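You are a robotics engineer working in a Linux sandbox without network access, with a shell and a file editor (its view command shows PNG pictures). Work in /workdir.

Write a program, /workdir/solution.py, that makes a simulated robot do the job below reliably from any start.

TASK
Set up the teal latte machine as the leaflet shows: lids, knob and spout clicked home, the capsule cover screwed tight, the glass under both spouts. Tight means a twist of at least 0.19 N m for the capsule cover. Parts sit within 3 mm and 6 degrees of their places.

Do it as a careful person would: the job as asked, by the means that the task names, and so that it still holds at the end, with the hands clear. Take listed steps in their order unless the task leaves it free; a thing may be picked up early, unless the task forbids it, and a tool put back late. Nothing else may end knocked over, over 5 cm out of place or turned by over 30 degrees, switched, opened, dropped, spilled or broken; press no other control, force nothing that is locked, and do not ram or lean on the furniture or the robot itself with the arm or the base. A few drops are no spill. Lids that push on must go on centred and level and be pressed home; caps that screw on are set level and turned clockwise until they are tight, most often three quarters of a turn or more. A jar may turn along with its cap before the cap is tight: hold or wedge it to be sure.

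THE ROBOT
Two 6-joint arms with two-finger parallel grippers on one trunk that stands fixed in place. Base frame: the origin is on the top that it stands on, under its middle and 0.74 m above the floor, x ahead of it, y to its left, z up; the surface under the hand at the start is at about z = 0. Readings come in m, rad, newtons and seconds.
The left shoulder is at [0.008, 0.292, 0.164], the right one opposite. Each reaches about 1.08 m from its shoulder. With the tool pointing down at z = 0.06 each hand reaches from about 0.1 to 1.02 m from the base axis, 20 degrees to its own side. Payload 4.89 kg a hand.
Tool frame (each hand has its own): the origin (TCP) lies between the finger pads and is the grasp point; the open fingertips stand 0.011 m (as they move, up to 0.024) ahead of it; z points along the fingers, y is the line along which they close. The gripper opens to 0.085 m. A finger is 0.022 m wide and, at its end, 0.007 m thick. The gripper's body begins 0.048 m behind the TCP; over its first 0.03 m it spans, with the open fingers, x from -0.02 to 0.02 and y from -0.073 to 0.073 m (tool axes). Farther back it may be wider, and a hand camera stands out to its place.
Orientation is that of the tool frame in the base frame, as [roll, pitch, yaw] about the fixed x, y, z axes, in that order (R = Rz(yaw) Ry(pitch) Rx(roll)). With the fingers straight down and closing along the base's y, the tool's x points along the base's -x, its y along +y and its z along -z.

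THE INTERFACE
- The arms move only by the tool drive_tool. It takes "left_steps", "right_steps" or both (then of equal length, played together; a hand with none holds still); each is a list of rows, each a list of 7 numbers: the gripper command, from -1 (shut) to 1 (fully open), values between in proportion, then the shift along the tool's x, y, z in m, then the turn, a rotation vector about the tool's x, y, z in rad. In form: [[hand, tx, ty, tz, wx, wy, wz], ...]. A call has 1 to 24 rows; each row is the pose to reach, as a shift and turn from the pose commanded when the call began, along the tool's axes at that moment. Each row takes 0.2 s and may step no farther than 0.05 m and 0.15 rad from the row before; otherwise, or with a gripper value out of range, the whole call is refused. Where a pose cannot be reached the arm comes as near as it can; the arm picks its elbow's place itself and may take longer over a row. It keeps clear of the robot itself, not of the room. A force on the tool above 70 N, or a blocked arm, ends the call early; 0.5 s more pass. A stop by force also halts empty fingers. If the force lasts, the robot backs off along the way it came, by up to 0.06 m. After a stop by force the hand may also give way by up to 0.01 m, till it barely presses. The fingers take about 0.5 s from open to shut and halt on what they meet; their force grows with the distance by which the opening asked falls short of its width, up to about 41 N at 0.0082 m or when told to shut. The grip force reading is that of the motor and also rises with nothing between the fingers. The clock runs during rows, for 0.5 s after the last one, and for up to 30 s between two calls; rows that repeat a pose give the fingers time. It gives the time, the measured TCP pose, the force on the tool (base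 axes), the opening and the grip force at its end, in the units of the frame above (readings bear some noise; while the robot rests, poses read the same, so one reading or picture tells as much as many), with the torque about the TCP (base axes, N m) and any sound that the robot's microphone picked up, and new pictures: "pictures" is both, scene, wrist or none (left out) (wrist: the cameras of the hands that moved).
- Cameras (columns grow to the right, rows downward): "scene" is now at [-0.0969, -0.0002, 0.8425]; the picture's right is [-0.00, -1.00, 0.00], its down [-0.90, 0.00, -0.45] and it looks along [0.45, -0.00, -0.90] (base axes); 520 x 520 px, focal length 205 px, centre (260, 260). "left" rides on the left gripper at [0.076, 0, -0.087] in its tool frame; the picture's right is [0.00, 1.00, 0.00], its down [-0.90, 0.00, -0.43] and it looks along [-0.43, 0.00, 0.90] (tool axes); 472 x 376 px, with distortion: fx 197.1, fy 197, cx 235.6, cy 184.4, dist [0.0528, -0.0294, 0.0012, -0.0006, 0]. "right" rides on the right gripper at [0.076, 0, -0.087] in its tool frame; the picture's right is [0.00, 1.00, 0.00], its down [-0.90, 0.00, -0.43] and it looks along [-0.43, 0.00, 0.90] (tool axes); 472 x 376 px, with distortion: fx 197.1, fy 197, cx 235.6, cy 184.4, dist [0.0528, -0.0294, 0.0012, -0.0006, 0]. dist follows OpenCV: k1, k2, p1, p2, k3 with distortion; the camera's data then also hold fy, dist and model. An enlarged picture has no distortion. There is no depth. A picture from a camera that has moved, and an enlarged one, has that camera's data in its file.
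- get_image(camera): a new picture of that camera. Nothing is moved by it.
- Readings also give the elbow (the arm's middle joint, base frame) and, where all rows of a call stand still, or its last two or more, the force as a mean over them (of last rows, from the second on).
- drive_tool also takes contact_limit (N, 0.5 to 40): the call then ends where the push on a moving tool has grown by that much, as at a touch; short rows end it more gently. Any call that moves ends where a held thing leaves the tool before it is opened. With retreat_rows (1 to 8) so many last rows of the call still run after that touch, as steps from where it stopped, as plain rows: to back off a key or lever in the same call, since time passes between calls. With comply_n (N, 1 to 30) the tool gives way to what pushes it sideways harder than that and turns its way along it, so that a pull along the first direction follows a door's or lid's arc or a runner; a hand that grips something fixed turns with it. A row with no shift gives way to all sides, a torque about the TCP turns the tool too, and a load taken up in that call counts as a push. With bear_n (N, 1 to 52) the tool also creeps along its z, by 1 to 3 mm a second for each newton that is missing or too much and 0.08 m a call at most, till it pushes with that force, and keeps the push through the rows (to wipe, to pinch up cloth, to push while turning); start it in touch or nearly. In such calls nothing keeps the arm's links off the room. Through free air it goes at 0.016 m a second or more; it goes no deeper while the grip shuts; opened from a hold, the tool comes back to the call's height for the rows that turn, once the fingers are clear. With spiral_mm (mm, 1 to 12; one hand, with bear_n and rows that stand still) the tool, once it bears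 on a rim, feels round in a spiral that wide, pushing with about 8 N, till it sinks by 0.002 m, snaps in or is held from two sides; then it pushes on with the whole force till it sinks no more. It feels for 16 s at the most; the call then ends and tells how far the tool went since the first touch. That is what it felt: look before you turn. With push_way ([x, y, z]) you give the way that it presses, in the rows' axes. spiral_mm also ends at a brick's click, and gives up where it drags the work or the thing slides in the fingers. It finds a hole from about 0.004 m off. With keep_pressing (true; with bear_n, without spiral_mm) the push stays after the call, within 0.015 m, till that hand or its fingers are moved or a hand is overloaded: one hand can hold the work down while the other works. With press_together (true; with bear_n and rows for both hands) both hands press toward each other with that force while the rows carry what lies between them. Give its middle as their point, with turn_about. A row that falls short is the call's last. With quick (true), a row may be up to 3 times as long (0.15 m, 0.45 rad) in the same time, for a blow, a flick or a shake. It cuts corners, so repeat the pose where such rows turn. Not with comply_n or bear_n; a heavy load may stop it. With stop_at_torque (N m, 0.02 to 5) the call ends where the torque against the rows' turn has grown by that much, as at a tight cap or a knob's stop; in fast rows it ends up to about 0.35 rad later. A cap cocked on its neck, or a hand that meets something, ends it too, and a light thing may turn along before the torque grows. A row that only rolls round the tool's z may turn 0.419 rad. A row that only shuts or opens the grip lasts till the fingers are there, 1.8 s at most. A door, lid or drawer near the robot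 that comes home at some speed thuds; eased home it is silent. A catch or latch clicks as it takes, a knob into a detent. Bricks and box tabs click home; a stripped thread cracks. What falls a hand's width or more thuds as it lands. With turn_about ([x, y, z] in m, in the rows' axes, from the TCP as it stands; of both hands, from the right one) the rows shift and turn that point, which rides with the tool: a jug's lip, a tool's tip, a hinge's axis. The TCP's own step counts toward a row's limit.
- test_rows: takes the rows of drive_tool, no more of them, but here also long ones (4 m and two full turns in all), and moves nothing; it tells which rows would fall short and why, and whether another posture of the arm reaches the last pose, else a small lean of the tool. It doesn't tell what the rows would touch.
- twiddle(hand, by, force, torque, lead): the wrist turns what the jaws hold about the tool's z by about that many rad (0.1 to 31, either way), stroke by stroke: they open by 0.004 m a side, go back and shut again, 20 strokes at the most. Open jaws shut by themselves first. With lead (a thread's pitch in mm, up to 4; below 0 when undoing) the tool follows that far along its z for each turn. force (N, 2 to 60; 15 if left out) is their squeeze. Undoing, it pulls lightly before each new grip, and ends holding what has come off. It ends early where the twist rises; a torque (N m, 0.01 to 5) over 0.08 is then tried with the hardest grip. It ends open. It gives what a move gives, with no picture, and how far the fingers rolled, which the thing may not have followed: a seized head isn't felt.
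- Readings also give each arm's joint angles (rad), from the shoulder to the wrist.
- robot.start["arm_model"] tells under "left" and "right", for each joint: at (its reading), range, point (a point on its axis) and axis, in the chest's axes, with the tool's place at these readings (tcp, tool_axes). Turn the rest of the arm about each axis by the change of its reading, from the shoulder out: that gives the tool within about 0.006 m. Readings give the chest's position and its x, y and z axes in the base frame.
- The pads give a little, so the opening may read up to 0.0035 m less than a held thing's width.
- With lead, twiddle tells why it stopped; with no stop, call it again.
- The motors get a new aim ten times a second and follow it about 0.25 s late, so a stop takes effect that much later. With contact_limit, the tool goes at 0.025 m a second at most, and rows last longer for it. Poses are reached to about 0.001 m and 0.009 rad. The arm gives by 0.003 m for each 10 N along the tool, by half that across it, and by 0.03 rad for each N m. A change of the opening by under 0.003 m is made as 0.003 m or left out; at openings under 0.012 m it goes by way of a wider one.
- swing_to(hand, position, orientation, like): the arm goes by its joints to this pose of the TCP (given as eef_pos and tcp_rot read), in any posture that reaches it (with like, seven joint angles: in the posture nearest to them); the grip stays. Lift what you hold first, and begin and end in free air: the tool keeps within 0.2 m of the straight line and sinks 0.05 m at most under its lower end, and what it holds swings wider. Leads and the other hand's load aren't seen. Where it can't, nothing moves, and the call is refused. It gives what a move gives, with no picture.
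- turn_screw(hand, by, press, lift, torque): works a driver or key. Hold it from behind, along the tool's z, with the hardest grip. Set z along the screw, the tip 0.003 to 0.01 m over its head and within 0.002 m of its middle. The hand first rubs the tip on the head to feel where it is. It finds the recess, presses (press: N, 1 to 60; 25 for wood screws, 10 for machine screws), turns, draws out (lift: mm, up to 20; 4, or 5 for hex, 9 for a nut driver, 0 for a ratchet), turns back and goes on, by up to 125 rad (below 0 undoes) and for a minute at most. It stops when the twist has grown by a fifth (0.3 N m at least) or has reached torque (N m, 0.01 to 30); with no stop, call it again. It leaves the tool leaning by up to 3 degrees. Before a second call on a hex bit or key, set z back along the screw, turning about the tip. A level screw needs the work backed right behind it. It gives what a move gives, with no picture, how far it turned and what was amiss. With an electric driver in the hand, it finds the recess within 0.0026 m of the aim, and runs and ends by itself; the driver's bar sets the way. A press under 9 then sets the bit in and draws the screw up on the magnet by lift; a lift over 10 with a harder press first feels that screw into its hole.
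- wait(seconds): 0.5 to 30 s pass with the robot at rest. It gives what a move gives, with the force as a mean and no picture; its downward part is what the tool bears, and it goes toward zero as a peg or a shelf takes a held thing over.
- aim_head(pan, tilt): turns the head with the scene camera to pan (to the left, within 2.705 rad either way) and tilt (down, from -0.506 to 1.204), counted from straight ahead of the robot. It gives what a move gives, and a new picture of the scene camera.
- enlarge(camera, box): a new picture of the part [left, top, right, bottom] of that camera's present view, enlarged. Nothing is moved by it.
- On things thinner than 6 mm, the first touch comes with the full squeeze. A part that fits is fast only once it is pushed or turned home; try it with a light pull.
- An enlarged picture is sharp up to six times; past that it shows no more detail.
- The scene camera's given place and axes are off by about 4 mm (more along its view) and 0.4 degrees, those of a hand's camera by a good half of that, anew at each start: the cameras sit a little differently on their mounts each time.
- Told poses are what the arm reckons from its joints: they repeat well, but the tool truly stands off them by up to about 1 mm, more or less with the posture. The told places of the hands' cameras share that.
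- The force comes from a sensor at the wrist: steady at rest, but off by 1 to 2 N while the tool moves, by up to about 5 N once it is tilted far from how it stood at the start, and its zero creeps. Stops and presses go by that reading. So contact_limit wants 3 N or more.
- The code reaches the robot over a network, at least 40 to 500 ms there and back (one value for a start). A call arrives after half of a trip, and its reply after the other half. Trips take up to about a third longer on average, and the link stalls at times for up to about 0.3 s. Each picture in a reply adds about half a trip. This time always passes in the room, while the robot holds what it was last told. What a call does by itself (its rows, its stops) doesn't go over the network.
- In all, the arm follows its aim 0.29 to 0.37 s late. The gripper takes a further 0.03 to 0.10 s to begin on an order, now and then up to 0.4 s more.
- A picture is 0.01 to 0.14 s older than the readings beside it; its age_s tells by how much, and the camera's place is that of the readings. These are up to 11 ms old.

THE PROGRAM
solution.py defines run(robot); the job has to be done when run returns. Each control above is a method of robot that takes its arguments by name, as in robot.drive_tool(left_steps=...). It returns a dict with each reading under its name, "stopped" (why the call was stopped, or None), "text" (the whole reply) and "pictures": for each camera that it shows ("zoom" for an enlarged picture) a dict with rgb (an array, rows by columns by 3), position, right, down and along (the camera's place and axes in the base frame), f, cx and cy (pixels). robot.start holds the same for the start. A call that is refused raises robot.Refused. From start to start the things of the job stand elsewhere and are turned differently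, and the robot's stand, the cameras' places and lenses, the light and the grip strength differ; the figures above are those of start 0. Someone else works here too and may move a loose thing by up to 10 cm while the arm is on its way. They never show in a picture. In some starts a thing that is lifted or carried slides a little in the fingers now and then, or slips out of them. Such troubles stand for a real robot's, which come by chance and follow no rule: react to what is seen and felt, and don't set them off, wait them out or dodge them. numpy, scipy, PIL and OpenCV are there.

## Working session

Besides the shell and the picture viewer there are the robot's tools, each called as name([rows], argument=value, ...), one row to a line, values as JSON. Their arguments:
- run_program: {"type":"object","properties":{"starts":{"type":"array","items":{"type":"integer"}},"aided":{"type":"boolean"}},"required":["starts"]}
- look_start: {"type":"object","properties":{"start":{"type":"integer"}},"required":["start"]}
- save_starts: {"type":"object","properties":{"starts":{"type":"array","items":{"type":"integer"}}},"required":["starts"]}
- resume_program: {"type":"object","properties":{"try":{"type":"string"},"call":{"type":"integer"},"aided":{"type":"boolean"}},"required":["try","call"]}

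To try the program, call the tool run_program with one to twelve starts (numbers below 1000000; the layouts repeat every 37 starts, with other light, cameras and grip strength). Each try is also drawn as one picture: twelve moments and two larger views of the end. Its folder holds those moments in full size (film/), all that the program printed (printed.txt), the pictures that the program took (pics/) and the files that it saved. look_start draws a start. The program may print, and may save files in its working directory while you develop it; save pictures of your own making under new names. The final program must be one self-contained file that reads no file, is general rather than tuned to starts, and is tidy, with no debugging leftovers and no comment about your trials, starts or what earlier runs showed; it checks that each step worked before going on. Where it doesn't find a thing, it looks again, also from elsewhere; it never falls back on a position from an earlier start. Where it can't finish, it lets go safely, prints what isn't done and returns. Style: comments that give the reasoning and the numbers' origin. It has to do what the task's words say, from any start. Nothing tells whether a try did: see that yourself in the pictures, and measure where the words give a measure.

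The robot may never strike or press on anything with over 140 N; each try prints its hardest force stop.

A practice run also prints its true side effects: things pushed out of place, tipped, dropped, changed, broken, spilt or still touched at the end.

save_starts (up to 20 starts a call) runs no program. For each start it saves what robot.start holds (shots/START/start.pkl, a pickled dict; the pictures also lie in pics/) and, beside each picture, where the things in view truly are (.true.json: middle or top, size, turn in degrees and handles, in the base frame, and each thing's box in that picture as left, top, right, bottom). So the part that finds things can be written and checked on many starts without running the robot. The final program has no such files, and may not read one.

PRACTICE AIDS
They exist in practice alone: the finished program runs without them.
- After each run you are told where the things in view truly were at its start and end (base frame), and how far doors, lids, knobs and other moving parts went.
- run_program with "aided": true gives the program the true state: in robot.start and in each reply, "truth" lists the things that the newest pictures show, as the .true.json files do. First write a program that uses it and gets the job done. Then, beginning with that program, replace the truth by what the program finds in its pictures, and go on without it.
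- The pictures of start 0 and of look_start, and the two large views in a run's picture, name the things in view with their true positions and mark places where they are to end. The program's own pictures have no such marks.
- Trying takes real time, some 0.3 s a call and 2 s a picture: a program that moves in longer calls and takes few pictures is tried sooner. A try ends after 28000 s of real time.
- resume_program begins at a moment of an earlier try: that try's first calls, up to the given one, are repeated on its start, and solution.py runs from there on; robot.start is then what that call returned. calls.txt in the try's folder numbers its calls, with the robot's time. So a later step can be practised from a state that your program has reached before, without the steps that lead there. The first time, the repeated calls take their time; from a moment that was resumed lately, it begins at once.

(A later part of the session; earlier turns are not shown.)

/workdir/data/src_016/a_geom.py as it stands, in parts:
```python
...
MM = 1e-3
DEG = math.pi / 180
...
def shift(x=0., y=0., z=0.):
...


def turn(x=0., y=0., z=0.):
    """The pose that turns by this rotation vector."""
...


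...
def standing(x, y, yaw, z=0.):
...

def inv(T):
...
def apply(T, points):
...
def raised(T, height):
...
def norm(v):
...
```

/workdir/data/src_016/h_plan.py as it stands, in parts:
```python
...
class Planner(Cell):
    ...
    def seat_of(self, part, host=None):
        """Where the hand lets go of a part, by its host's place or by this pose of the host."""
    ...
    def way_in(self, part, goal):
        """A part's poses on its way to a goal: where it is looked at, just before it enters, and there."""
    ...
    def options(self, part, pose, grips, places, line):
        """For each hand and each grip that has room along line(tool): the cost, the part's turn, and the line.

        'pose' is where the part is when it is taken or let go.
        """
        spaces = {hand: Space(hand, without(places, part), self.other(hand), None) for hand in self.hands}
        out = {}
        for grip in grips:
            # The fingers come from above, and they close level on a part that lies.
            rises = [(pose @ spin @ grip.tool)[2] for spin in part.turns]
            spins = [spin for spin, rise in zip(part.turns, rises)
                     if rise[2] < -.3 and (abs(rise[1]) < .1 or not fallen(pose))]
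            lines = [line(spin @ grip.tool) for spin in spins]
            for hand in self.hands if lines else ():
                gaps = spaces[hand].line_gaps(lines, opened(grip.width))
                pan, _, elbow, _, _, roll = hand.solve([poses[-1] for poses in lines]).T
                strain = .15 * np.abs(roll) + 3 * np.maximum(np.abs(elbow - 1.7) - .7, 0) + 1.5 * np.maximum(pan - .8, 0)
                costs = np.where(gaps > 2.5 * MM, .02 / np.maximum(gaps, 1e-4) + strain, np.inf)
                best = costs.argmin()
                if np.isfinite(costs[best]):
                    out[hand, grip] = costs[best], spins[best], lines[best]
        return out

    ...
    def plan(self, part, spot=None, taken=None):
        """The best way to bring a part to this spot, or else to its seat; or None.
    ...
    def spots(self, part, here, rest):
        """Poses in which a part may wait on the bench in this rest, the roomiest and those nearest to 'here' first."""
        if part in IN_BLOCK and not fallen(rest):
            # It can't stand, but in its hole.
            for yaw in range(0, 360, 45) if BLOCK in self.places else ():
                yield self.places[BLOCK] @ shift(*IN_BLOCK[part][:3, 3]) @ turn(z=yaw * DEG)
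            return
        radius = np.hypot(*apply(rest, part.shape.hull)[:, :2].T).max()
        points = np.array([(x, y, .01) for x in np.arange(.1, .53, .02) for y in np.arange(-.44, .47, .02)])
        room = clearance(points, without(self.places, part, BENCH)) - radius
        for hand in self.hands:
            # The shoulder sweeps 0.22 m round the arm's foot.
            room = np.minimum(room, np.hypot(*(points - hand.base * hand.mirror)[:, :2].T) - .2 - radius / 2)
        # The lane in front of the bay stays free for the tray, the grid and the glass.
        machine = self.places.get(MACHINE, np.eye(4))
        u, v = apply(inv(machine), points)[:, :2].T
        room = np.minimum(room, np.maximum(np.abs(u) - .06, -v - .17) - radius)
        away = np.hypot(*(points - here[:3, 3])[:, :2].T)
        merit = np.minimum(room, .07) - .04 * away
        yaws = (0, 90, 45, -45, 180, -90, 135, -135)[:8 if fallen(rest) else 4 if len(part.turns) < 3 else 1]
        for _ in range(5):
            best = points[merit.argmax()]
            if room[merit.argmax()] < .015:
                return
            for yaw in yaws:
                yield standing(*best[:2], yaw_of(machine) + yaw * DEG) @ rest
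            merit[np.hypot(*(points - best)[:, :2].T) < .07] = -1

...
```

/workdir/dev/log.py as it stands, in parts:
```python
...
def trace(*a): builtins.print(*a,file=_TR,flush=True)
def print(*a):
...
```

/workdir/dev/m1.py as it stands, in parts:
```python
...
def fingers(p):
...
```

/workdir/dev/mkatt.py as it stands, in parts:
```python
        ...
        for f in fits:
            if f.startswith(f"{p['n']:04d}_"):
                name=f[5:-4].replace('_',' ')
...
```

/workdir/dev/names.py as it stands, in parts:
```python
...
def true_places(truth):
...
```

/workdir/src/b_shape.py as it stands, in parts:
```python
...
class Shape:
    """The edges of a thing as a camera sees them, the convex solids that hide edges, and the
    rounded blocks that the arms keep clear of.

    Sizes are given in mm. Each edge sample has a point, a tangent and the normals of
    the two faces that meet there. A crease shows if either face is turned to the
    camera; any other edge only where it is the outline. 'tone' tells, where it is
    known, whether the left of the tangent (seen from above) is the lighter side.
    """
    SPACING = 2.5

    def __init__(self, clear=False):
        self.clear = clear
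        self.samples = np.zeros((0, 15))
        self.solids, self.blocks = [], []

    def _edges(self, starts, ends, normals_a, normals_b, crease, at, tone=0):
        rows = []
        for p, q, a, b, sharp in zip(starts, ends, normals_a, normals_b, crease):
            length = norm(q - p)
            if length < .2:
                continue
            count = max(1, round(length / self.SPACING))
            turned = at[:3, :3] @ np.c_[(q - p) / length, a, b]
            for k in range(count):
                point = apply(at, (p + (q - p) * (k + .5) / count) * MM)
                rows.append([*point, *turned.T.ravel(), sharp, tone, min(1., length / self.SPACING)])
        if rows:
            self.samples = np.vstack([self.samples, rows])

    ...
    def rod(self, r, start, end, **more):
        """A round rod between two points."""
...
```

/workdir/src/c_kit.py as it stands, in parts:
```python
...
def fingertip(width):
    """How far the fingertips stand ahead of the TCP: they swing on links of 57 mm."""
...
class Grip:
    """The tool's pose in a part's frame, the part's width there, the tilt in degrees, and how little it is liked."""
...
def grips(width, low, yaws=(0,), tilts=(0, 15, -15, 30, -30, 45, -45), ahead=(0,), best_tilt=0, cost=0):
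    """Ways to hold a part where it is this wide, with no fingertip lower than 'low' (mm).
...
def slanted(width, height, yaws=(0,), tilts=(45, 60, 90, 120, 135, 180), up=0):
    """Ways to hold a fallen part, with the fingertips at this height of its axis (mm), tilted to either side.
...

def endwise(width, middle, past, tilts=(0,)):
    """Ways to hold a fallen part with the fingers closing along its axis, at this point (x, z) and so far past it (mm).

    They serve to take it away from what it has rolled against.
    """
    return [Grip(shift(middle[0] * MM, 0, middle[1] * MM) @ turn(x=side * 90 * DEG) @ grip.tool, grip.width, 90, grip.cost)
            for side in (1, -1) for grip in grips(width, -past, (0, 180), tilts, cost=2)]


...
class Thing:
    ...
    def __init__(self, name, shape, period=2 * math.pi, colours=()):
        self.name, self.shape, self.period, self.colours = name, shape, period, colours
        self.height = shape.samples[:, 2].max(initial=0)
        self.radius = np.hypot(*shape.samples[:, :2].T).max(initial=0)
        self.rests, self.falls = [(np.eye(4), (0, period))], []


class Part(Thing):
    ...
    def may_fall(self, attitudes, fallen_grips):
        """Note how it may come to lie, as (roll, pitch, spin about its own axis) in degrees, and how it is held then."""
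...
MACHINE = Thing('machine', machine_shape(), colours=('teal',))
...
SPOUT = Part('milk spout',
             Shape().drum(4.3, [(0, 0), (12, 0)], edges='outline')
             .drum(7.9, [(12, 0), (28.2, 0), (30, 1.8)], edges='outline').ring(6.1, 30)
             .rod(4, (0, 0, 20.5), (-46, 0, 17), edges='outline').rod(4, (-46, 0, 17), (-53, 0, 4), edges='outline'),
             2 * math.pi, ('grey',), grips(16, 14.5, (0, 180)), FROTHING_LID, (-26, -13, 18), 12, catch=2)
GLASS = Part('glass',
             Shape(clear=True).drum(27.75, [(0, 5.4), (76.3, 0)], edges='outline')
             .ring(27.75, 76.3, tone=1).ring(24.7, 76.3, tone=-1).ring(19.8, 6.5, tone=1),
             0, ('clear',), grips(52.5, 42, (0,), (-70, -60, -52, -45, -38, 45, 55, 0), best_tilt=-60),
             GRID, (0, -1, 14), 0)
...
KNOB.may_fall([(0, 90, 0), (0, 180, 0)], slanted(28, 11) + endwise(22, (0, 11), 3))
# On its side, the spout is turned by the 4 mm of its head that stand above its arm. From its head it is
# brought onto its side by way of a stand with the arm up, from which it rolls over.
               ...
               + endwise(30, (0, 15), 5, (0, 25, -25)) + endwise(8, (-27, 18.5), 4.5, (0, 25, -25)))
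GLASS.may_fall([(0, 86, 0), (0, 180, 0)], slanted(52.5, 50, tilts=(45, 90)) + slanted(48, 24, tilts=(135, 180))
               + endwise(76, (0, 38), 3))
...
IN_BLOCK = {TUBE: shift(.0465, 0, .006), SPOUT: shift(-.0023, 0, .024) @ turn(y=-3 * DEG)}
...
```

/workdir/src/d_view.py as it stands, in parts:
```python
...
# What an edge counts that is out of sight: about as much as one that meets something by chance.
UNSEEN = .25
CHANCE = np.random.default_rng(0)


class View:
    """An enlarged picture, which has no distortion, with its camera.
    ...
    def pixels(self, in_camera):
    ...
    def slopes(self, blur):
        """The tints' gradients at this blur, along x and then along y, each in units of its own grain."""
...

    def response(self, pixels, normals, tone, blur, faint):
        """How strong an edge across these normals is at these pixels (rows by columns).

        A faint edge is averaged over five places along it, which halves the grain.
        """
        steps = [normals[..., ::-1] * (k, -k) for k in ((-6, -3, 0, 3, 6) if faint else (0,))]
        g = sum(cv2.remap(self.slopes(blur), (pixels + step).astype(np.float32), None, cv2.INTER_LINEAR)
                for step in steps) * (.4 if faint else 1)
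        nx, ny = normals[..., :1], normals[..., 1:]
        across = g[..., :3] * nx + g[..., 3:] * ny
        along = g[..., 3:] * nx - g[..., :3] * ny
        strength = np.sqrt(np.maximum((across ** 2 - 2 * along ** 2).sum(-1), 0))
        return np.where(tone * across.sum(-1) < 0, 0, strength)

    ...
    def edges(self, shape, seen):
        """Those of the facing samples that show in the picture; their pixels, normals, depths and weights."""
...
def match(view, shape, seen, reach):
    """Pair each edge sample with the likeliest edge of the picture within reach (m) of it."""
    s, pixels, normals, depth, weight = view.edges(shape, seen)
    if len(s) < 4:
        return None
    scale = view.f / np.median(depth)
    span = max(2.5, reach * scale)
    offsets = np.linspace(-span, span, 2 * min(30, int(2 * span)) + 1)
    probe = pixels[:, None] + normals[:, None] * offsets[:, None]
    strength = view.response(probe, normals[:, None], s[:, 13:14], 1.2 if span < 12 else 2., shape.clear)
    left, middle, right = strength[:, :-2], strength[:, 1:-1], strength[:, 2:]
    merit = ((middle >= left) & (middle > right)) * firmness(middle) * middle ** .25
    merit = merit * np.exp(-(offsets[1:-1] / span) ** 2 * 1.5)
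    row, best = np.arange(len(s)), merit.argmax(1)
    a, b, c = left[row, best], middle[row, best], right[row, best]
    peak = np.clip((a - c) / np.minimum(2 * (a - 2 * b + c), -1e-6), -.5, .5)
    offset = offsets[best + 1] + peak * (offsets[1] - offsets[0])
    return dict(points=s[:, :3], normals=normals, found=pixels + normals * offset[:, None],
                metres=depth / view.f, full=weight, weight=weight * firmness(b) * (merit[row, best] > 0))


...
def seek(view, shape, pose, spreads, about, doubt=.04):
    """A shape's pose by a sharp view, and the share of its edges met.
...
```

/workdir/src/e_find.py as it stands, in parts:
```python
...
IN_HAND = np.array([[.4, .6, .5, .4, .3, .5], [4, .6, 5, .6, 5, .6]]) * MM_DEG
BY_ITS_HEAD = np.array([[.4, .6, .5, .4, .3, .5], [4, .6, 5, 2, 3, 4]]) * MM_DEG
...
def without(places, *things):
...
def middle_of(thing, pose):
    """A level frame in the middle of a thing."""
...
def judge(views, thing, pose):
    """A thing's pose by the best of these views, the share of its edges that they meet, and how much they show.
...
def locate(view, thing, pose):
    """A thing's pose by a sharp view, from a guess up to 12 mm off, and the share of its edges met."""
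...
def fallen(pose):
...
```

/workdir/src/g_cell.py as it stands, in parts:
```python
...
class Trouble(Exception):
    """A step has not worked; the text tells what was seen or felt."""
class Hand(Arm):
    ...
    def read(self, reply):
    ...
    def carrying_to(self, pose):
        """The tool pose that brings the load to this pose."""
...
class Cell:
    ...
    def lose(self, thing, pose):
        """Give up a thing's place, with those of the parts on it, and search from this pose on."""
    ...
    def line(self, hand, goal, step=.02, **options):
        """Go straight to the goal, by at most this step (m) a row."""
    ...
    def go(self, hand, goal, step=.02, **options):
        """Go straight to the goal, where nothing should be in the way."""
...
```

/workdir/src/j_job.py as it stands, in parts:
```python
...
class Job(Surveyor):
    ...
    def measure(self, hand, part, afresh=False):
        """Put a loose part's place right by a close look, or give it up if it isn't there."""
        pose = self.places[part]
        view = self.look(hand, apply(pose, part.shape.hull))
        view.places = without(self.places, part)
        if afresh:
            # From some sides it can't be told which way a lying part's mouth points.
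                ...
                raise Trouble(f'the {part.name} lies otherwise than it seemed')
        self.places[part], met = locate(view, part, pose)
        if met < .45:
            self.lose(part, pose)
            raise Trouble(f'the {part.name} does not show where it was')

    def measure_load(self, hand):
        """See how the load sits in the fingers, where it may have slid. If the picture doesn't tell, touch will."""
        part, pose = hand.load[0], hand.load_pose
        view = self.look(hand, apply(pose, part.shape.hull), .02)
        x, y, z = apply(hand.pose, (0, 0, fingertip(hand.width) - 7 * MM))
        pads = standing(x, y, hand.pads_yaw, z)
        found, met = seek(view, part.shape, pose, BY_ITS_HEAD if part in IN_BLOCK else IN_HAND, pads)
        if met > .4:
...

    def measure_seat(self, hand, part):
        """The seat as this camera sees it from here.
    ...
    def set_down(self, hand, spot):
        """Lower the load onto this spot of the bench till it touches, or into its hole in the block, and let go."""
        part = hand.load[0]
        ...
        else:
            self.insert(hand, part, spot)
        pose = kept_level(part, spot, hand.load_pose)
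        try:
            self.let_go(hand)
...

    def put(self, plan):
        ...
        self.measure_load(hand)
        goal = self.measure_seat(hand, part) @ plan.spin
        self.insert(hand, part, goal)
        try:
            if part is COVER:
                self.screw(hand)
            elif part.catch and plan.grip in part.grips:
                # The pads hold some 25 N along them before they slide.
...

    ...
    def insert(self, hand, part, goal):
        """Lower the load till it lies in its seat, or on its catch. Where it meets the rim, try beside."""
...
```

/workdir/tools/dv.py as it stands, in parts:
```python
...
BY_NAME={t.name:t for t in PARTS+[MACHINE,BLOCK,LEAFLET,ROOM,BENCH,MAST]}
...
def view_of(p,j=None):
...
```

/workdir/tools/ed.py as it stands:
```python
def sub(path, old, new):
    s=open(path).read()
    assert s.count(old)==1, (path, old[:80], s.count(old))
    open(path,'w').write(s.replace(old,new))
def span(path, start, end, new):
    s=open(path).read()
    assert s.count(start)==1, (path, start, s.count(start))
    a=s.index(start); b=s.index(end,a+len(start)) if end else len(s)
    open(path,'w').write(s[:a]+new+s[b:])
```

View /workdir/pics/m.png

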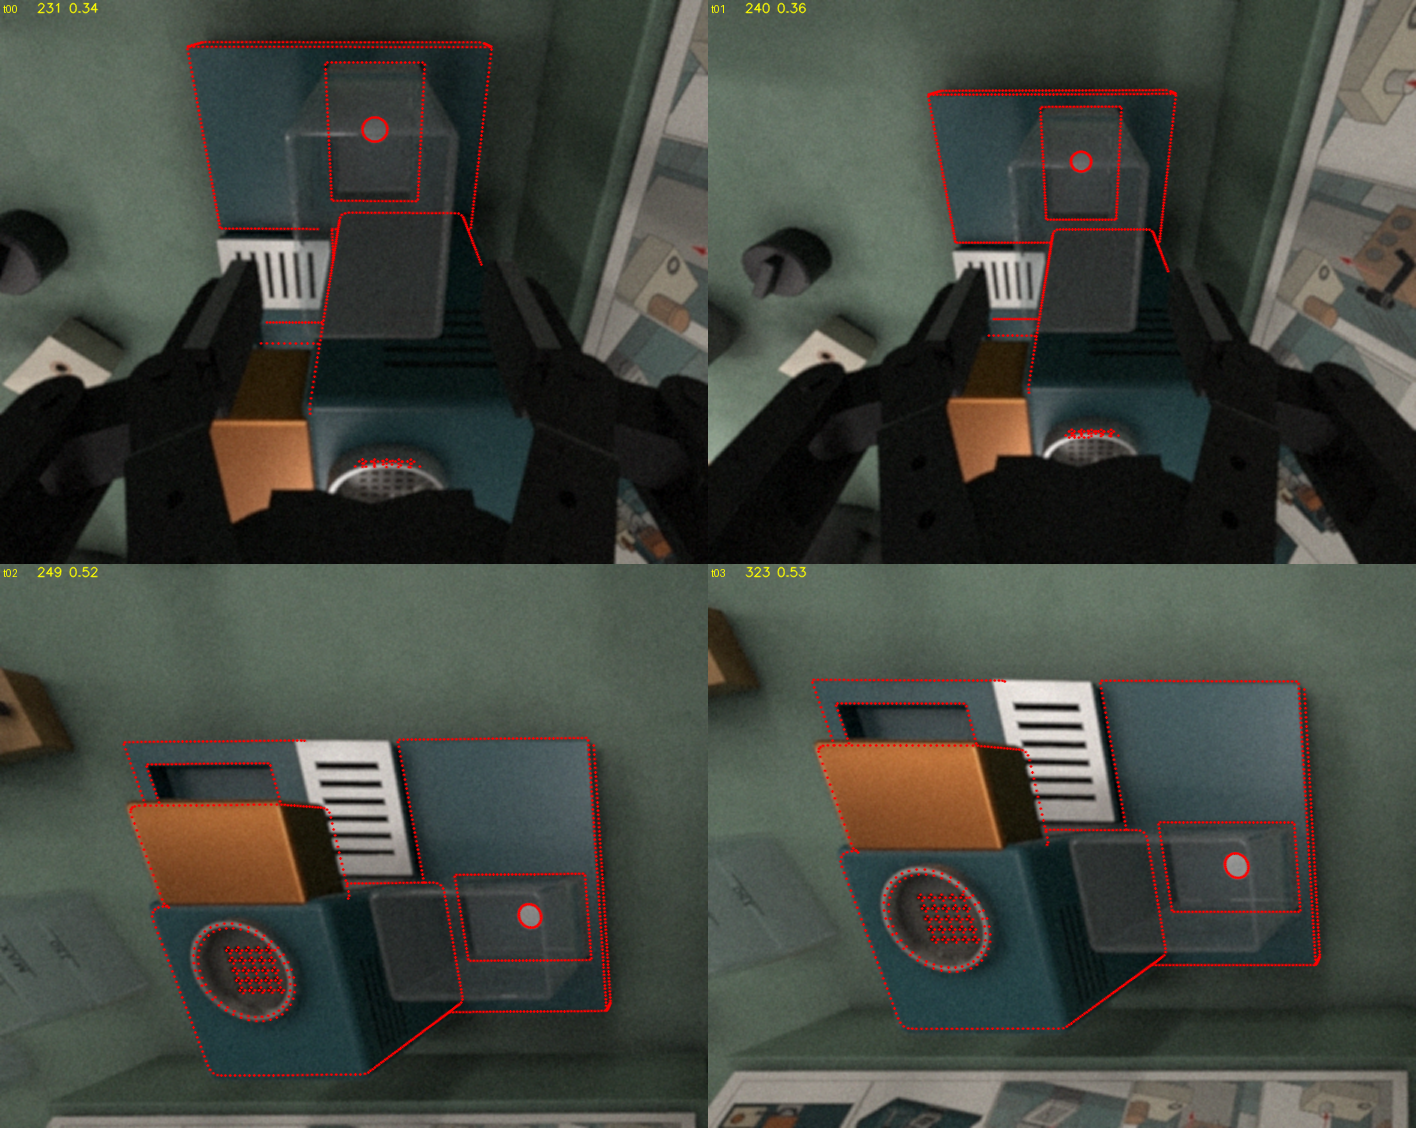

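```bash
cd /workdir && cat > dev/t87.py <<'E'
exec(open('/workdir/tools/dv.py').read())
rng=np.random.default_rng(0)
_resp=View.response; FA=[False]
View.response=lambda s,px,n,t,b,f:_resp(s,px,n,t,b,f or FA[0])
for run in sys.argv[1:]:
    L=pickle.load(open(glob.glob(f'/workdir/runs/{run}*/log.pkl')[0],'rb')); rows={}
    names=[l for l in open(glob.glob(f'/workdir/runs/{run}*/trace.txt')[0]) if ' review ' in l and ' machine ' in l]
    ns={int(l.split()[0][1:]) for l in names if 'scene' not in l}
    S=[p for p in L if p['n'] in ns][::2]; cal=[p for p in L if p['stage']=='go_and_see' and p['kind']=='zoom'][:6]
    last=L[-2]
    for p in S+cal:
        kind='cal' if any(p is c for c in cal) else 'rev'
        p=dict(p); p['rgb']=cv2.imdecode(p['rgb'],cv2.IMREAD_UNCHANGED); j,h,v=view_of(p); M=true_places(p['truth'].values())[MACHINE]
        h.camera.mount[:]=last['hands'][h.side]['mount']
        v.places=without(v.places,MACHINE); r=[]
        for FA[0] in (False,True):
            good=judge([v],MACHINE,M)[1]; bad=[]
            for k in range(4):
                a=rng.uniform(0,6.3); d=rng.uniform(.025,.09); W=shift(d*math.cos(a),d*math.sin(a))@M@turn(z=rng.normal(0,.1))
                T,m,_=judge([v],MACHINE,W)
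                if norm(T[:3,3]-W[:3,3])<.005 and norm(T[:3,3]-M[:3,3])>.005: bad.append(m)
            r+=[good,max(bad,default=0)]
        rows.setdefault((kind,p['cam']),[]).append(r)
    for key,r in sorted(rows.items()):
        r=np.array(r); print(run[-3:],key,len(r),f'plain good {r[:,0].min():.2f} {r[:,0].mean():.2f} bad {r[:,1].max():.2f} | faint good {r[:,2].min():.2f} {r[:,2].mean():.2f} bad {r[:,3].max():.2f}',flush=True)
E
(python3 dev/t87.py 017_start185 017_start186 017_start187 017_start188 017_start189 017_start190 > /tmp/a.txt 2>&1 &) ; time python3 dev/t87.py 017_start191 017_start192 017_start193 017_start194 017_start195 017_start196; sleep 10; cat /tmp/a.txt; grep -h "whole met" runs/017_*/trace.txt | awk '{print $4}' | sort | head -12 | tr '\n' ' '
```

```text
191 ('cal', 'left') 3 plain good 0.57 0.59 bad 0.26 | faint good 0.64 0.67 bad 0.13
191 ('cal', 'right') 3 plain good 0.64 0.65 bad 0.20 | faint good 0.69 0.72 bad 0.14
191 ('rev', 'left') 6 plain good 0.48 0.51 bad 0.18 | faint good 0.57 0.59 bad 0.24
191 ('rev', 'right') 3 plain good 0.53 0.55 bad 0.16 | faint good 0.62 0.64 bad 0.16
192 ('cal', 'left') 3 plain good 0.64 0.65 bad 0.28 | faint good 0.67 0.68 bad 0.20
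192 ('cal', 'right') 3 plain good 0.64 0.71 bad 0.19 | faint good 0.68 0.73 bad 0.17
192 ('rev', 'left') 7 plain good 0.56 0.65 bad 0.22 | faint good 0.59 0.68 bad 0.18
192 ('rev', 'right') 3 plain good 0.60 0.61 bad 0.14 | faint good 0.64 0.64 bad 0.38
193 ('cal', 'left') 3 plain good 0.73 0.73 bad 0.24 | faint good 0.75 0.76 bad 0.19
193 ('cal', 'right') 3 plain good 0.65 0.68 bad 0.16 | faint good 0.67 0.71 bad 0.25
193 ('rev', 'left') 7 plain good 0.59 0.65 bad 0.19 | faint good 0.64 0.69 bad 0.27
193 ('rev', 'right') 6 plain good 0.58 0.60 bad 0.19 | faint good 0.60 0.63 bad 0.26
194 ('cal', 'left') 3 plain good 0.63 0.64 bad 0.15 | faint good 0.68 0.70 bad 0.18
194 ('cal', 'right') 3 plain good 0.71 0.72 bad 0.24 | faint good 0.74 0.74 bad 0.16
194 ('rev', 'left') 3 plain good 0.51 0.52 bad 0.16 | faint good 0.64 0.66 bad 0.23
194 ('rev', 'right') 4 plain good 0.64 0.66 bad 0.20 | faint good 0.67 0.69 bad 0.17
195 ('cal', 'left') 3 plain good 0.67 0.70 bad 0.11 | faint good 0.70 0.72 bad 0.27
195 ('cal', 'right') 3 plain good 0.68 0.73 bad 0.12 | faint good 0.71 0.75 bad 0.19
195 ('rev', 'left') 2 plain good 0.62 0.63 bad 0.10 | faint good 0.64 0.65 bad 0.22
195 ('rev', 'right') 3 plain good 0.65 0.68 bad 0.17 | faint good 0.69 0.71 bad 0.23
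196 ('cal', 'left') 3 plain good 0.70 0.74 bad 0.21 | faint good 0.71 0.75 bad 0.22
196 ('cal', 'right') 3 plain good 0.68 0.72 bad 0.24 | faint good 0.72 0.75 bad 0.17
196 ('rev', 'left') 7 plain good 0.45 0.59 bad 0.16 | faint good 0.50 0.64 bad 0.23
196 ('rev', 'right') 2 plain good 0.58 0.58 bad 0.18 | faint good 0.65 0.65 bad 0.24
185 ('cal', 'left') 3 plain good 0.71 0.73 bad 0.17 | faint good 0.72 0.75 bad 0.19
185 ('cal', 'right') 3 plain good 0.69 0.72 bad 0.19 | faint good 0.71 0.75 bad 0.22
185 ('rev', 'left') 1 plain good 0.78 0.78 bad 0.13 | faint good 0.83 0.83 bad 0.23
185 ('rev', 'right') 4 plain good 0.62 0.67 bad 0.20 | faint good 0.66 0.71 bad 0.17
186 ('cal', 'left') 3 plain good 0.70 0.73 bad 0.12 | faint good 0.72 0.76 bad 0.16
186 ('cal', 'right') 3 plain good 0.64 0.69 bad 0.24 | faint good 0.67 0.73 bad 0.17
186 ('rev', 'left') 7 plain good 0.60 0.67 bad 0.26 | faint good 0.63 0.69 bad 0.22
186 ('rev', 'right') 4 plain good 0.61 0.62 bad 0.21 | faint good 0.64 0.66 bad 0.20
187 ('cal', 'left') 3 plain good 0.67 0.70 bad 0.12 | faint good 0.69 0.72 bad 0.23
187 ('cal', 'right') 3 plain good 0.00 0.50 bad 0.13 | faint good 0.00 0.51 bad 0.28
187 ('rev', 'left') 10 plain good 0.54 0.69 bad 0.28 | faint good 0.57 0.72 bad 0.34
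188 ('cal', 'left') 3 plain good 0.61 0.63 bad 0.12 | faint good 0.65 0.67 bad 0.15
188 ('cal', 'right') 3 plain good 0.64 0.69 bad 0.11 | faint good 0.68 0.72 bad 0.19
188 ('rev', 'left') 3 plain good 0.58 0.62 bad 0.24 | faint good 0.62 0.66 bad 0.25
188 ('rev', 'right') 1 plain good 0.58 0.58 bad 0.14 | faint good 0.61 0.61 bad 0.20
189 ('cal', 'left') 3 plain good 0.68 0.70 bad 0.26 | faint good 0.72 0.74 bad 0.18
189 ('cal', 'right') 3 plain good 0.71 0.74 bad 0.29 | faint good 0.72 0.76 bad 0.23
189 ('rev', 'left') 2 plain good 0.66 0.68 bad 0.15 | faint good 0.72 0.73 bad 0.22
189 ('rev', 'right') 2 plain good 0.56 0.60 bad 0.16 | faint good 0.63 0.65 bad 0.23
190 ('cal', 'left') 3 plain good 0.67 0.71 bad 0.16 | faint good 0.69 0.73 bad 0.32
190 ('cal', 'right') 3 plain good 0.69 0.71 bad 0.11 | faint good 0.72 0.74 bad 0.16
190 ('rev', 'left') 4 plain good 0.64 0.65 bad 0.14 | faint good 0.67 0.68 bad 0.24
190 ('rev', 'right') 5 plain good 0.52 0.58 bad 0.15 | faint good 0.58 0.63 bad 0.25
0.42 0.42 0.46 0.47 0.48 0.48 0.49 0.49 0.49 0.50 0.50 0.50 
real	0m37.688s
user	0m37.117s
sys	0m0.336s
```

```bash
cd /workdir && cat > tools/mets.py <<'E'
import sys,glob,re,numpy as np
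from collections import defaultdict
G=defaultdict(list)
for pat in sys.argv[1:]:
  for f in sorted(glob.glob(f'/workdir/runs/{pat}*/trace.txt')):
    run=f.split('/')[-2].split('start')[1]
    for l in open(f):
        m=re.match(r'\s+#(\d+) (measure|measure_load|measure_seat|check|review \w+) (.*) met ([\d.]+)',l)
        if m: G[m[2].replace('left','hand').replace('right','hand'),m[3]].append((float(m[4]),run+'#'+m[1]))
        m=re.match(r'\s+#(\d+) identify .* -> ([\d.]+) (.*?) \[',l)
        if m: G['identify',m[3]].append((float(m[2]),run+'#'+m[1]))
for k,v in sorted(G.items()):
    v.sort()
    if v[0][0]<.56: print(f'{k[0]:13s}{k[1]:15s} n={len(v):3d} med {v[len(v)//2][0]:.2f} low',' '.join(f'{a:.2f}({b})' for a,b in v[:4]))
E
python3 tools/mets.py 017_
```

```text
check        capsule cover   n= 12 med 0.59 low 0.48(191#447) 0.54(196#325) 0.55(188#288) 0.57(189#373)
check        drip tray       n= 12 med 0.65 low 0.48(191#151) 0.57(186#95) 0.57(193#276) 0.58(188#92)
identify     capsule cover   n= 14 med 0.72 low 0.55(195#42) 0.59(191#412) 0.62(188#31) 0.62(190#30)
identify     drip grid       n= 16 med 0.74 low 0.33(196#54) 0.38(196#56) 0.41(196#60) 0.43(196#58)
identify     drip tray       n= 21 med 0.64 low 0.14(191#104) 0.45(191#33) 0.47(191#48) 0.52(189#33)
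identify     frothing lid    n= 14 med 0.78 low 0.21(187#349) 0.72(193#25) 0.73(187#360) 0.75(192#28)
identify     glass           n= 12 med 0.71 low 0.53(191#45) 0.60(186#29) 0.65(194#25) 0.67(195#41)
identify     machine         n=  3 med 0.45 low 0.32(191#240) 0.45(191#249) 0.47(191#323)
identify     milk container  n= 14 med 0.65 low 0.24(194#308) 0.60(186#33) 0.61(191#46) 0.63(187#28)
identify     tank lid        n= 15 med 0.68 low 0.22(190#179) 0.42(191#34) 0.56(191#57) 0.60(189#61)
measure      drip tray       n= 37 med 0.75 low 0.08(191#93) 0.58(193#56) 0.62(191#116) 0.63(188#54)
measure      frothing lid    n= 27 med 0.91 low 0.07(187#346) 0.85(191#489) 0.87(189#423) 0.87(193#543)
measure      tank lid        n= 27 med 0.77 low 0.05(190#170) 0.58(191#329) 0.63(189#232) 0.68(194#180)
measure_load drip tray       n= 35 med 0.69 low 0.55(191#138) 0.56(193#63) 0.59(193#75) 0.60(186#64)
measure_load milk container  n= 26 med 0.66 low 0.43(191#463) 0.54(191#471) 0.55(193#515) 0.58(188#303)
measure_load water tank      n= 24 med 0.76 low 0.49(191#208) 0.57(194#146) 0.63(191#220) 0.65(188#148)
measure_seat drip tray       n= 12 med 0.65 low 0.49(191#185) 0.50(192#113) 0.52(186#123) 0.54(188#118)
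measure_seat machine         n= 60 med 0.66 low 0.41(191#139) 0.46(191#221) 0.49(192#67) 0.51(194#159)
measure_seat suction tube    n= 12 med 0.70 low 0.53(191#558) 0.62(188#428) 0.64(186#427) 0.68(193#618)
review hand  machine         n=185 med 0.63 low 0.37(191#231) 0.41(194#166) 0.44(195#152) 0.45(196#222)
review hand  tank lid        n= 34 med 0.78 low 0.48(187#177) 0.48(187#195) 0.64(191#312) 0.65(193#181)
review scene capsule         n= 48 med 0.78 low 0.55(192#215) 0.59(186#119) 0.69(187#137) 0.69(190#123)
review scene capsule cover   n= 94 med 0.81 low 0.53(192#127) 0.61(189#106) 0.61(196#191) 0.62(191#155)
review scene froth knob      n=104 med 0.68 low 0.53(195#234) 0.56(189#321) 0.57(192#191) 0.58(192#91)
review scene tank lid        n= 24 med 0.74 low 0.51(191#198) 0.52(191#179) 0.53(191#238) 0.53(191#88)
```

```bash
cd /workdir && cp -r src data/src_017 && python3 - <<'E'
import sys; sys.path.insert(0,'tools')
from ed import sub, span
sub('src/b_shape.py',"np.zeros((0, 15))","np.zeros((0, 16))")
sub('src/b_shape.py',"sharp, tone, min(1., length / self.SPACING)])","sharp, tone, min(1., length / self.SPACING), length * MM])")
sub('src/b_shape.py',"""    known, whether the left of the tangent (seen from above) is the lighter side.
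""","""    known, whether the left of the tangent (seen from above) is the lighter side. Last come
    the sample's weight and the length of the straight stretch that it lies on.
""")
span('src/d_view.py',"    def response(self, pixels, normals, tone, blur, faint):","        nx, ny = normals",'''    def response(self, pixels, normals, tone, blur, averaged):
        """How strong an edge across these normals is at these pixels (rows by columns).

        Some edges are averaged over five places along them, which halves the grain.
        """
        steps = [averaged * normals[..., ::-1] * (k, -k) for k in (-6, -3, 0, 3, 6)]
        g = sum(cv2.remap(self.slopes(blur), (pixels + step).astype(np.float32), None, cv2.INTER_LINEAR)
                for step in steps) * np.where(averaged, .4, .2)
''')
sub('src/d_view.py',"    strength = view.response(probe, normals[:, None], s[:, 13:14], 1.2 if span < 12 else 2., shape.clear)\n",
"""    # The edges of clear things are faint, and those of dark things may be; averaging takes a straight stretch.
    averaged = shape.clear | (s[:, 15] * scale > LONG[0])
    strength = view.response(probe, normals[:, None], s[:, 13:14], 1.2 if span < 12 else 2., averaged[:, None, None])
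""")
sub('src/d_view.py',"UNSEEN = .25\n","UNSEEN = .25\nLONG = [24]\n")
E
cat > dev/t88.py <<'E'
exec(open('/workdir/tools/dv.py').read())
from collections import defaultdict
rng=np.random.default_rng(0); G=defaultdict(list)
for run in sys.argv[2:]:
    d=glob.glob(f'/workdir/runs/{run}*')[0]; L=pickle.load(open(d+'/log.pkl','rb')); fits=os.listdir(d+'/fits')
    for p in L:
        if p['stage'] not in ('measure','measure_load') or p['kind']!='zoom': continue
        f=[f for f in fits if f.startswith(f"{p['n']:04d}_")]
        if not f: continue
        th=BY_NAME[f[0][5:-4].replace('_',' ')]
        p=dict(p); p['rgb']=cv2.imdecode(p['rgb'],cv2.IMREAD_UNCHANGED); j,h,v=view_of(p); r=[]
        tr=true_places(p['truth'].values()).get(th); a=rng.uniform(0,6.3); dd=rng.uniform(.025,.05)
        for LONG[0] in (1e9,24):
            globals()['CHANCE']=np.random.default_rng(1)
            if p['stage']=='measure':
                v.places=without(j.places,th); T,met=locate(v,th,j.places[th]); 
                W,bad=locate(v,th,shift(dd*math.cos(a),dd*math.sin(a))@j.places[th]); bad*=norm(W[:3,3]-T[:3,3])>.005
            else:
                x,y,z=apply(h.pose,(0,0,fingertip(h.width)-7*MM)); T,met=seek(v,th.shape,h.load_pose,BY_ITS_HEAD if th in IN_BLOCK else IN_HAND,standing(x,y,h.pads_yaw,z)); bad=0
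            r+=[met,bad,*T[:3,3]]
        if r[0]>.3: G[p['stage'],th.name].append(r+list(tr[:3,3]))
pickle.dump(dict(G),open(f'/tmp/g{sys.argv[1]}.pkl','wb'))
E
(python3 dev/t88.py 0 017_start185 017_start186 017_start194 > /tmp/a.txt 2>&1 &) ; time python3 dev/t88.py 1 017_start191 017_start192 017_start188; sleep 20; cat /tmp/a.txt; python3 - <<'E'
import pickle,numpy as np
A=pickle.load(open('/tmp/g0.pkl','rb')); B=pickle.load(open('/tmp/g1.pkl','rb'))
for k in sorted(A):
    r=np.array(A[k]+B[k]); e=lambda c:np.linalg.norm(r[:,c:c+2]-r[:,10:12],axis=1)*1e3
    print(f'{k[0]:13s}{k[1]:15s} met {r[:,0].min():.2f} {r[:,0].mean():.2f} bad {r[:,1].max():.2f} err {e(2).mean():.2f} {e(2).max():.1f} | met {r[:,5].min():.2f} {r[:,5].mean():.2f} bad {r[:,6].max():.2f} err {e(7).mean():.2f} {e(7).max():.1f} | diff max {np.linalg.norm(r[:,2:5]-r[:,7:10],axis=1).max()*1e3:.1f}')
E
```

```text
measure      capsule         met 0.72 0.77 bad 0.22 err 0.96 1.6 | met 0.73 0.78 bad 0.23 err 0.96 1.6 | diff max 0.0
measure      capsule cover   met 0.60 0.73 bad 0.31 err 1.14 2.5 | met 0.66 0.76 bad 0.35 err 1.14 2.6 | diff max 0.1
measure      drip grid       met 0.67 0.80 bad 0.55 err 0.93 1.7 | met 0.80 0.86 bad 0.59 err 0.90 1.6 | diff max 0.7
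measure      drip tray       met 0.62 0.72 bad 0.47 err 0.69 1.7 | met 0.68 0.77 bad 0.50 err 0.60 1.7 | diff max 0.9
measure      froth knob      met 0.80 0.89 bad 0.71 err 0.77 2.0 | met 0.81 0.89 bad 0.71 err 0.77 2.0 | diff max 0.0
measure      frothing lid    met 0.85 0.91 bad 0.43 err 1.09 2.6 | met 0.89 0.93 bad 0.45 err 1.09 2.6 | diff max 0.0
measure      glass           met 0.77 0.86 bad 0.28 err 0.57 1.3 | met 0.77 0.86 bad 0.28 err 0.57 1.3 | diff max 0.0
measure      milk container  met 0.57 0.73 bad 0.58 err 1.24 2.1 | met 0.57 0.73 bad 0.58 err 1.24 2.1 | diff max 0.0
measure      milk spout      met 0.75 0.84 bad 0.41 err 1.53 2.7 | met 0.76 0.85 bad 0.43 err 1.53 2.7 | diff max 0.0
measure      suction tube    met 0.82 0.89 bad 0.52 err 0.94 2.4 | met 0.85 0.91 bad 0.52 err 0.95 2.4 | diff max 0.1
measure      tank lid        met 0.58 0.77 bad 0.56 err 0.74 1.4 | met 0.71 0.85 bad 0.60 err 0.74 1.4 | diff max 0.1
measure      water tank      met 0.60 0.79 bad 0.54 err 0.61 1.0 | met 0.60 0.79 bad 0.54 err 0.61 1.0 | diff max 0.0
measure_load capsule         met 0.76 0.84 bad 0.00 err 0.97 1.6 | met 0.75 0.84 bad 0.00 err 0.97 1.6 | diff max 0.0
measure_load capsule cover   met 0.63 0.70 bad 0.00 err 0.71 1.1 | met 0.66 0.73 bad 0.00 err 0.71 1.1 | diff max 0.0
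measure_load drip grid       met 0.62 0.73 bad 0.00 err 0.95 2.6 | met 0.71 0.80 bad 0.00 err 0.96 2.7 | diff max 0.2
measure_load drip tray       met 0.55 0.68 bad 0.00 err 1.11 2.4 | met 0.66 0.73 bad 0.00 err 1.10 2.4 | diff max 0.2
measure_load froth knob      met 0.83 0.88 bad 0.00 err 0.83 2.2 | met 0.81 0.88 bad 0.00 err 0.80 2.2 | diff max 0.6
measure_load frothing lid    met 0.82 0.89 bad 0.00 err 1.10 2.0 | met 0.86 0.91 bad 0.00 err 1.09 2.0 | diff max 0.0
measure_load glass           met 0.65 0.77 bad 0.00 err 1.06 5.2 | met 0.65 0.77 bad 0.00 err 1.06 5.2 | diff max 0.0
measure_load milk container  met 0.37 0.62 bad 0.00 err 0.88 1.7 | met 0.37 0.62 bad 0.00 err 0.88 1.7 | diff max 0.0
measure_load milk spout      met 0.61 0.79 bad 0.00 err 1.16 3.4 | met 0.64 0.81 bad 0.00 err 1.16 3.4 | diff max 0.0
measure_load suction tube    met 0.67 0.80 bad 0.00 err 1.02 2.0 | met 0.73 0.82 bad 0.00 err 1.02 1.9 | diff max 0.0
measure_load tank lid        met 0.68 0.81 bad 0.00 err 1.05 2.4 | met 0.77 0.85 bad 0.00 err 0.98 2.0 | diff max 1.3
measure_load water tank      met 0.50 0.71 bad 0.00 err 1.14 2.7 | met 0.50 0.71 bad 0.00 err 1.14 2.7 | diff max 0.0
real	1m55.660s
user	1m53.774s
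sys	0m0.763s
```

```bash
cd /workdir && python3 - <<'E'
import sys; sys.path.insert(0,'tools')
from ed import sub, span
sub('src/d_view.py',"LONG = [24]\n","")
sub('src/d_view.py',"LONG[0])","24)")
sub('src/d_view.py',"    # The edges of clear things are faint, and those of dark things may be; averaging takes a straight stretch.","    # The edges of clear things are always faint. Others are averaged where they run straight for 24 pixels.")
import glob,re,numpy as np
R=[]
for f in sorted(glob.glob('runs/01[457]_*/trace.txt')):
    for l in open(f):
        m=re.match(r'\s+#(\d+) measure (.*) met ([\d.]+) moved \[(.*?)\] \[(.*?)\]',l)
        if m and float(m[3])>.45: R.append((round(float(np.linalg.norm(np.fromstring(m[4],sep=' ')[:2])),1),round(float(np.linalg.norm(np.fromstring(m[5],sep=' '))),1),m[2],m[3],f[5:17],m[1]))
print(len(R)); print(*sorted(R)[-14:],sep='\n'); print(*sorted(R,key=lambda r:r[1])[-8:],sep='\n')
E
```

```text
682
(2.4, 0.2, 'drip grid', '0.90', '017_start187', '127')
(2.5, 0.1, 'froth knob', '0.82', '014_start85/', '354')
(2.5, 0.1, 'tank lid', '0.71', '017_start191', '326')
(2.5, 0.4, 'milk spout', '0.85', '017_start189', '543')
(2.5, 0.6, 'capsule cover', '0.77', '017_start191', '416')
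(2.6, 0.1, 'froth knob', '0.86', '014_start74/', '638')
(2.6, 0.3, 'glass', '0.91', '017_start189', '588')
(2.7, 0.1, 'capsule', '0.77', '015_start118', '295')
(2.8, 0.8, 'milk container', '0.69', '014_start82/', '308')
(2.8, 3.8, 'milk spout', '0.90', '015_start114', '200')
(2.8, 10.1, 'capsule', '0.82', '017_start194', '222')
(3.1, 0.1, 'milk container', '0.77', '017_start195', '295')
(3.7, 0.2, 'milk container', '0.77', '017_start187', '314')
(5.7, 6.9, 'froth knob', '0.86', '017_start188', '413')
(0.4, 2.0, 'milk spout', '0.88', '017_start190', '436')
(1.6, 2.0, 'capsule cover', '0.65', '017_start193', '468')
(0.9, 2.6, 'milk spout', '0.91', '017_start189', '546')
(0.8, 3.2, 'milk spout', '0.79', '017_start191', '590')
(2.8, 3.8, 'milk spout', '0.90', '015_start114', '200')
(0.3, 5.7, 'capsule', '0.80', '017_start185', '227')
(5.7, 6.9, 'froth knob', '0.86', '017_start188', '413')
(2.8, 10.1, 'capsule', '0.82', '017_start194', '222')
```

```bash
cd /workdir && python3 - <<'E'
import sys; sys.path.insert(0,'tools')
from ed import sub, span
# a far fit is looked at again
span('src/j_job.py',"        self.places[part], met = locate(view, part, pose)\n","    def measure_load(",'''        self.places[part], met = locate(view, part, pose)
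        # The earlier look was good to 4 mm. A part that has been moved may still fit with some of its edges.
        if met < .45 or norm((middle_of(part, self.places[part]) - middle_of(part, pose))[:3, 3]) > 8 * MM:
            self.lose(part, pose)
            raise Trouble(f'the {part.name} does not show where it was')

''')
span('src/j_job.py',"        x, y, z = apply(hand.pose, (0, 0, fingertip(hand.width) - 7 * MM))\n","        found, met = seek(view, part.shape, pose, BY","        pads = hand.pose @ shift(z=fingertip(hand.width) - 7 * MM)\n")
sub('src/j_job.py',"""        goal = self.measure_seat(hand, part) @ plan.spin
        self.insert(hand, part, goal)
""","""        goal = self.measure_seat(hand, part) @ plan.spin
        if part is GLASS:
            # It has only millimetres to spare over the grid's edge, and may have slid down in the fingers.
            self.go(hand, hand.carrying_to(self.way_in(part, goal)[0]), contact_limit=5)
        self.insert(hand, part, goal)
""")
sub('src/j_job.py',"""        else:
            self.insert(hand, part, spot)
""","""        else:
            if norm((inv(self.seat_of(part)) @ spot)[:3, 3]) < .01:
                spot = self.measure_seat(hand, part) @ inv(self.seat_of(part)) @ spot
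            self.insert(hand, part, spot)
""")
sub('src/j_job.py','''"""Lower the load onto this spot of the bench till it touches, or into its hole in the block, and let go."""''','''"""Lower the load onto this spot of the bench till it touches, or into the hole there, and let go."""''')
span('src/h_plan.py',"            # It can't stand, but in its hole.\n","        radius = np.hypot(",'''            # It can't stand, but in a hole: in the block, or loosely in its seat, with the spout's arm to the front.
            for yaw in range(0, 360, 45) if BLOCK in self.places else ():
                yield self.places[BLOCK] @ shift(*IN_BLOCK[part][:3, 3]) @ turn(z=yaw * DEG)
            for yaw in range(20, 141, 20) if part is SPOUT and part.host in self.seated else ():
                yield raised(self.seat_of(part), part.catch) @ turn(z=yaw * DEG)
            return
''')
span('src/h_plan.py',"            # The fingers come from above, and they close level on a part that lies.\n","            lines = [line(",'''            # The fingers come from above, unless to set the spout upright. They close level on a part that lies.
            flattest = .1 if part is SPOUT and not fallen(pose) else -.3
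            rises = [(pose @ spin @ grip.tool)[2] for spin in part.turns]
            spins = [spin for spin, rise in zip(part.turns, rises)
                     if rise[2] < flattest and (abs(rise[1]) < .1 or not fallen(pose))]
''')
span('src/c_kit.py',"def endwise(","\n\n\n# ---",'''def endwise(width, middle, past, tilts=(0,), slope=0):
    """Ways to hold a fallen part with the fingers closing along its axis, at this point (x, z) and so far past it (mm).

    They serve to take it away from what it has rolled against. 'slope' (degrees) lays the pads along a slanting rod.
    """
    frame = shift(middle[0] * MM, 0, middle[1] * MM) @ turn(y=-slope * DEG)
    return [Grip(frame @ turn(x=side * 90 * DEG) @ grip.tool, grip.width, 90, grip.cost)
            for side in (1, -1) for grip in grips(width, -past, (0, 180), tilts, cost=2)]''')
span('src/c_kit.py',"# On its side, the spout is turned by","GLASS.may_fall",'''# On its side, the spout is taken by its arm, and a level hand sets it upright. From its head it is
# brought onto its side by way of a stand with the arm up, from which it rolls over.
SPOUT.may_fall([(90, 0, 4.3), (-90, 0, -4.3), (0, 98, 0), (0, 192, 0)],
               slanted(15.8, 21, tilts=(45, 140, 180)) + endwise(30, (0, 15), 5, (0, 25, -25))
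               + endwise(8, (-31, 18.1), 4.3, (0, 12, -12), 4.3))
''')
E
cat dev/t50.py; grep -n "#1[5-9][0-9] \|#2[0-4][0-9] " runs/016_start150/trace.txt | grep -v review | cut -c1-220 | head -70
```

```text
__name__='x'
exec(open('/workdir/dev/t2.py').read())
def drop(j,part,rest,r):
    a,b=j.places[part][:2,3],j.places[MACHINE][:2,3]
    for _ in range(1000):
        xy=a+(b-a)*r.uniform(0,1)+r.normal(0,.04,2)
        T=standing(*xy,r.uniform(0,6.28))@rest
        if clearance(apply(T,part.shape.hull),without(j.places,part,BENCH)).min()>.004 and xy[0]>.1: return T
names=sys.argv[2].split(','); N=int(sys.argv[1])
for part in PARTS:
  if not any(n in part.name for n in names): continue
  for k,(rest,_) in enumerate(part.falls):
    res=[]
    if round(lean_of(rest)/DEG) in (75,98) or (len(sys.argv)>3 and lean_of(rest)<2): continue
    for seed in range(N):
        r=np.random.default_rng(seed*100+k); i=(seed*5+k)%12
        j=Job(Fake(i)); j.places.update(true_places(layout(i).values()))
        if part not in j.places: j.places[part]=standing(.3,.3,0)
        for q in PARTS[:PARTS.index(part)]: j.places[q]=j.places[q.host]@q.seat; j.seated.append(q)
        for h in j.hands: h.joints=j.rests(h)[0]
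        j.places[part]=T0=drop(j,part,rest,r); j.dropped.add(part); t=time.time(); notes=[]
        gap=clearance(apply(T0,part.shape.hull),without(j.places,part,BENCH)).min()
        for _ in range(7):
            p=j.plan(part) or j.detour(part)
            if not p: notes.append('NONE'); break
            G=goal_of(j,p); j.other(p.hand).joints=p.rest; p.hand.joints=p.hand.solve(backed(G@p.tool))[0]; j.places[p.part]={75:standing(*G[:2,3],yaw_of(G)),98:standing(*G[:2,3],yaw_of(G)+r.uniform(0,6))@SPOUT.falls[r.integers(2)][0]}.get(round(lean_of(G)/DEG),G)
            if p.spot is None: notes.append('seat'); break
            notes.append(f'{lean_of(G)/DEG:.0f}' if p.part is part else p.part.name)
        else: notes.append('LOOP')
        res.append(f"{'>'.join(notes)}({gap*1e3:.0f}mm {time.time()-t:.0f}s)")
    print(f'{part.name:14s} fall {k} lean {lean_of(rest)/DEG:.0f}:',*res,flush=True)
135:    #153 t=334 drive_tool left p=[310.4 -58.7 156.8] F=[-0.1 -0.3  1.7] M=[ 0.03 -0.01 -0.01] w=0.0 ff=35.2 stopped in row 9 (left hand): TOUCH
136:    #154 t=336 drive_tool left p=[310.7 -58.9 156.6] F=[-0.5  0.7  7.9] M=[0.06 0.03 0.  ] w=0.0 ff=38.7 
137:    #155 t=338 drive_tool left p=[310.8 -59.5 156.2] F=[-0.6  2.5 15.1] M=[ 0.09 -0.03  0.  ] w=0.0 ff=38.9 
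138:    #156 t=339 drive_tool left p=[310.8 -58.9 155.2] F=[-1.4  1.7 19.9] M=[0.14 0.03 0.01] w=0.0 ff=39.0 heard: snap
139:    #157 t=341 drive_tool left p=[310.9 -59.1 155.4] F=[-0.7  0.5  3.5] M=[ 0.02 -0.04  0.01] w=0.0 ff=39.3 
140:    #160 check frothing lid met 0.89 moved [ 0.05 -1.34 -1.06] [-0.09 -0.19  0.19] vs truth [-0.71  0.16  0.06] -0.3
151:#170 t=345 == take milk spout [right cost 3.5 tilt 0 w 16]
152:    #174 measure milk spout met 0.88 moved [-0.43  2.22 -0.73] [2.18 3.27 0.57] vs truth [ 0.53  1.07 -1.09] 0.2
153:#177 t=389 == lose milk spout 
154:    #177 measure milk spout met 0.00 moved [0. 0. 0.] [0. 0. 0.] vs truth [ 0.53  1.07 -1.09] 0.2
156:#177 t=389 == back_off
164:#185 t=393 == go_and_see right milk spout  
165:    #188 identify milk spout -> 0.76 milk spout [ 291.57 -224.49   22.91] lean 0 vs truth [ 0.98  0.13 -1.36] -0.1
166:#188 t=406 == take milk spout [left cost 3.8 tilt 0 w 16]
167:    #192 measure milk spout met 0.86 moved [-0.67 -0.1  -0.01] [ 0.02 -0.05 -0.03] vs truth [ 0.32  0.02 -1.38] -0.1
168:#195 t=451 == lose milk spout 
169:    #195 measure milk spout met 0.00 moved [0. 0. 0.] [0. 0. 0.] vs truth [ 0.32  0.02 -1.38] -0.1
171:#195 t=451 == back_off
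179:#203 t=455 == go_and_see right milk spout  
180:    #207 identify milk spout -> 0.76 milk spout [ 290.97 -225.11   22.32] lean 1 vs truth [ 0.39 -0.49 -1.96] -0.3
181:#207 t=495 == take milk spout [right cost 5.6 tilt 0 w 16]
182:    #210 measure milk spout met 0.89 moved [-0.66  2.51  0.02] [-0.    0.24  0.15] vs truth [-0.27  2.02 -1.94] -0.2
183:#213 t=511 == lose milk spout 
184:    #213 measure milk spout met 0.00 moved [0. 0. 0.] [0. 0. 0.] vs truth [-0.27  2.02 -1.94] -0.2
186:#213 t=511 == back_off
194:#221 t=515 == go_and_see right milk spout  
195:    #224 identify milk spout -> 0.77 milk spout [ 293.12 -224.82   23.17] lean 4 vs truth [ 2.53 -0.2  -1.1 ] 1.0
196:#224 t=527 == take milk spout [left cost 5.5 tilt 0 w 16]
197:    #228 measure milk spout met 0.87 moved [-0.74  0.03  0.1 ] [-0.25 -0.24  0.03] vs truth [ 1.79 -0.17 -1.01] 1.0
198:    #231 measure milk spout met 0.83 moved [-0.08 -0.68  0.12] [-0.23 -0.18 -0.16] vs truth [ 1.71 -0.85 -0.88] 0.8
199:    #235 measure_load milk spout met 0.92 moved [-0.64  1.27  0.76] [-0.89  0.79  0.19] vs truth [ 0.63  0.36 -0.32] 0.0
200:#235 == SPILL milk spout 60
201:#238 t=598 == lose milk spout 
203:#238 t=602 == back_off
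209:    #245 identify milk spout -> 0.25 milk spout [ 490.75 -279.19    7.96] lean 90 vs truth [ -4.89  10.07 -22.04] -97.4
211:#245 t=606 == back_off
```

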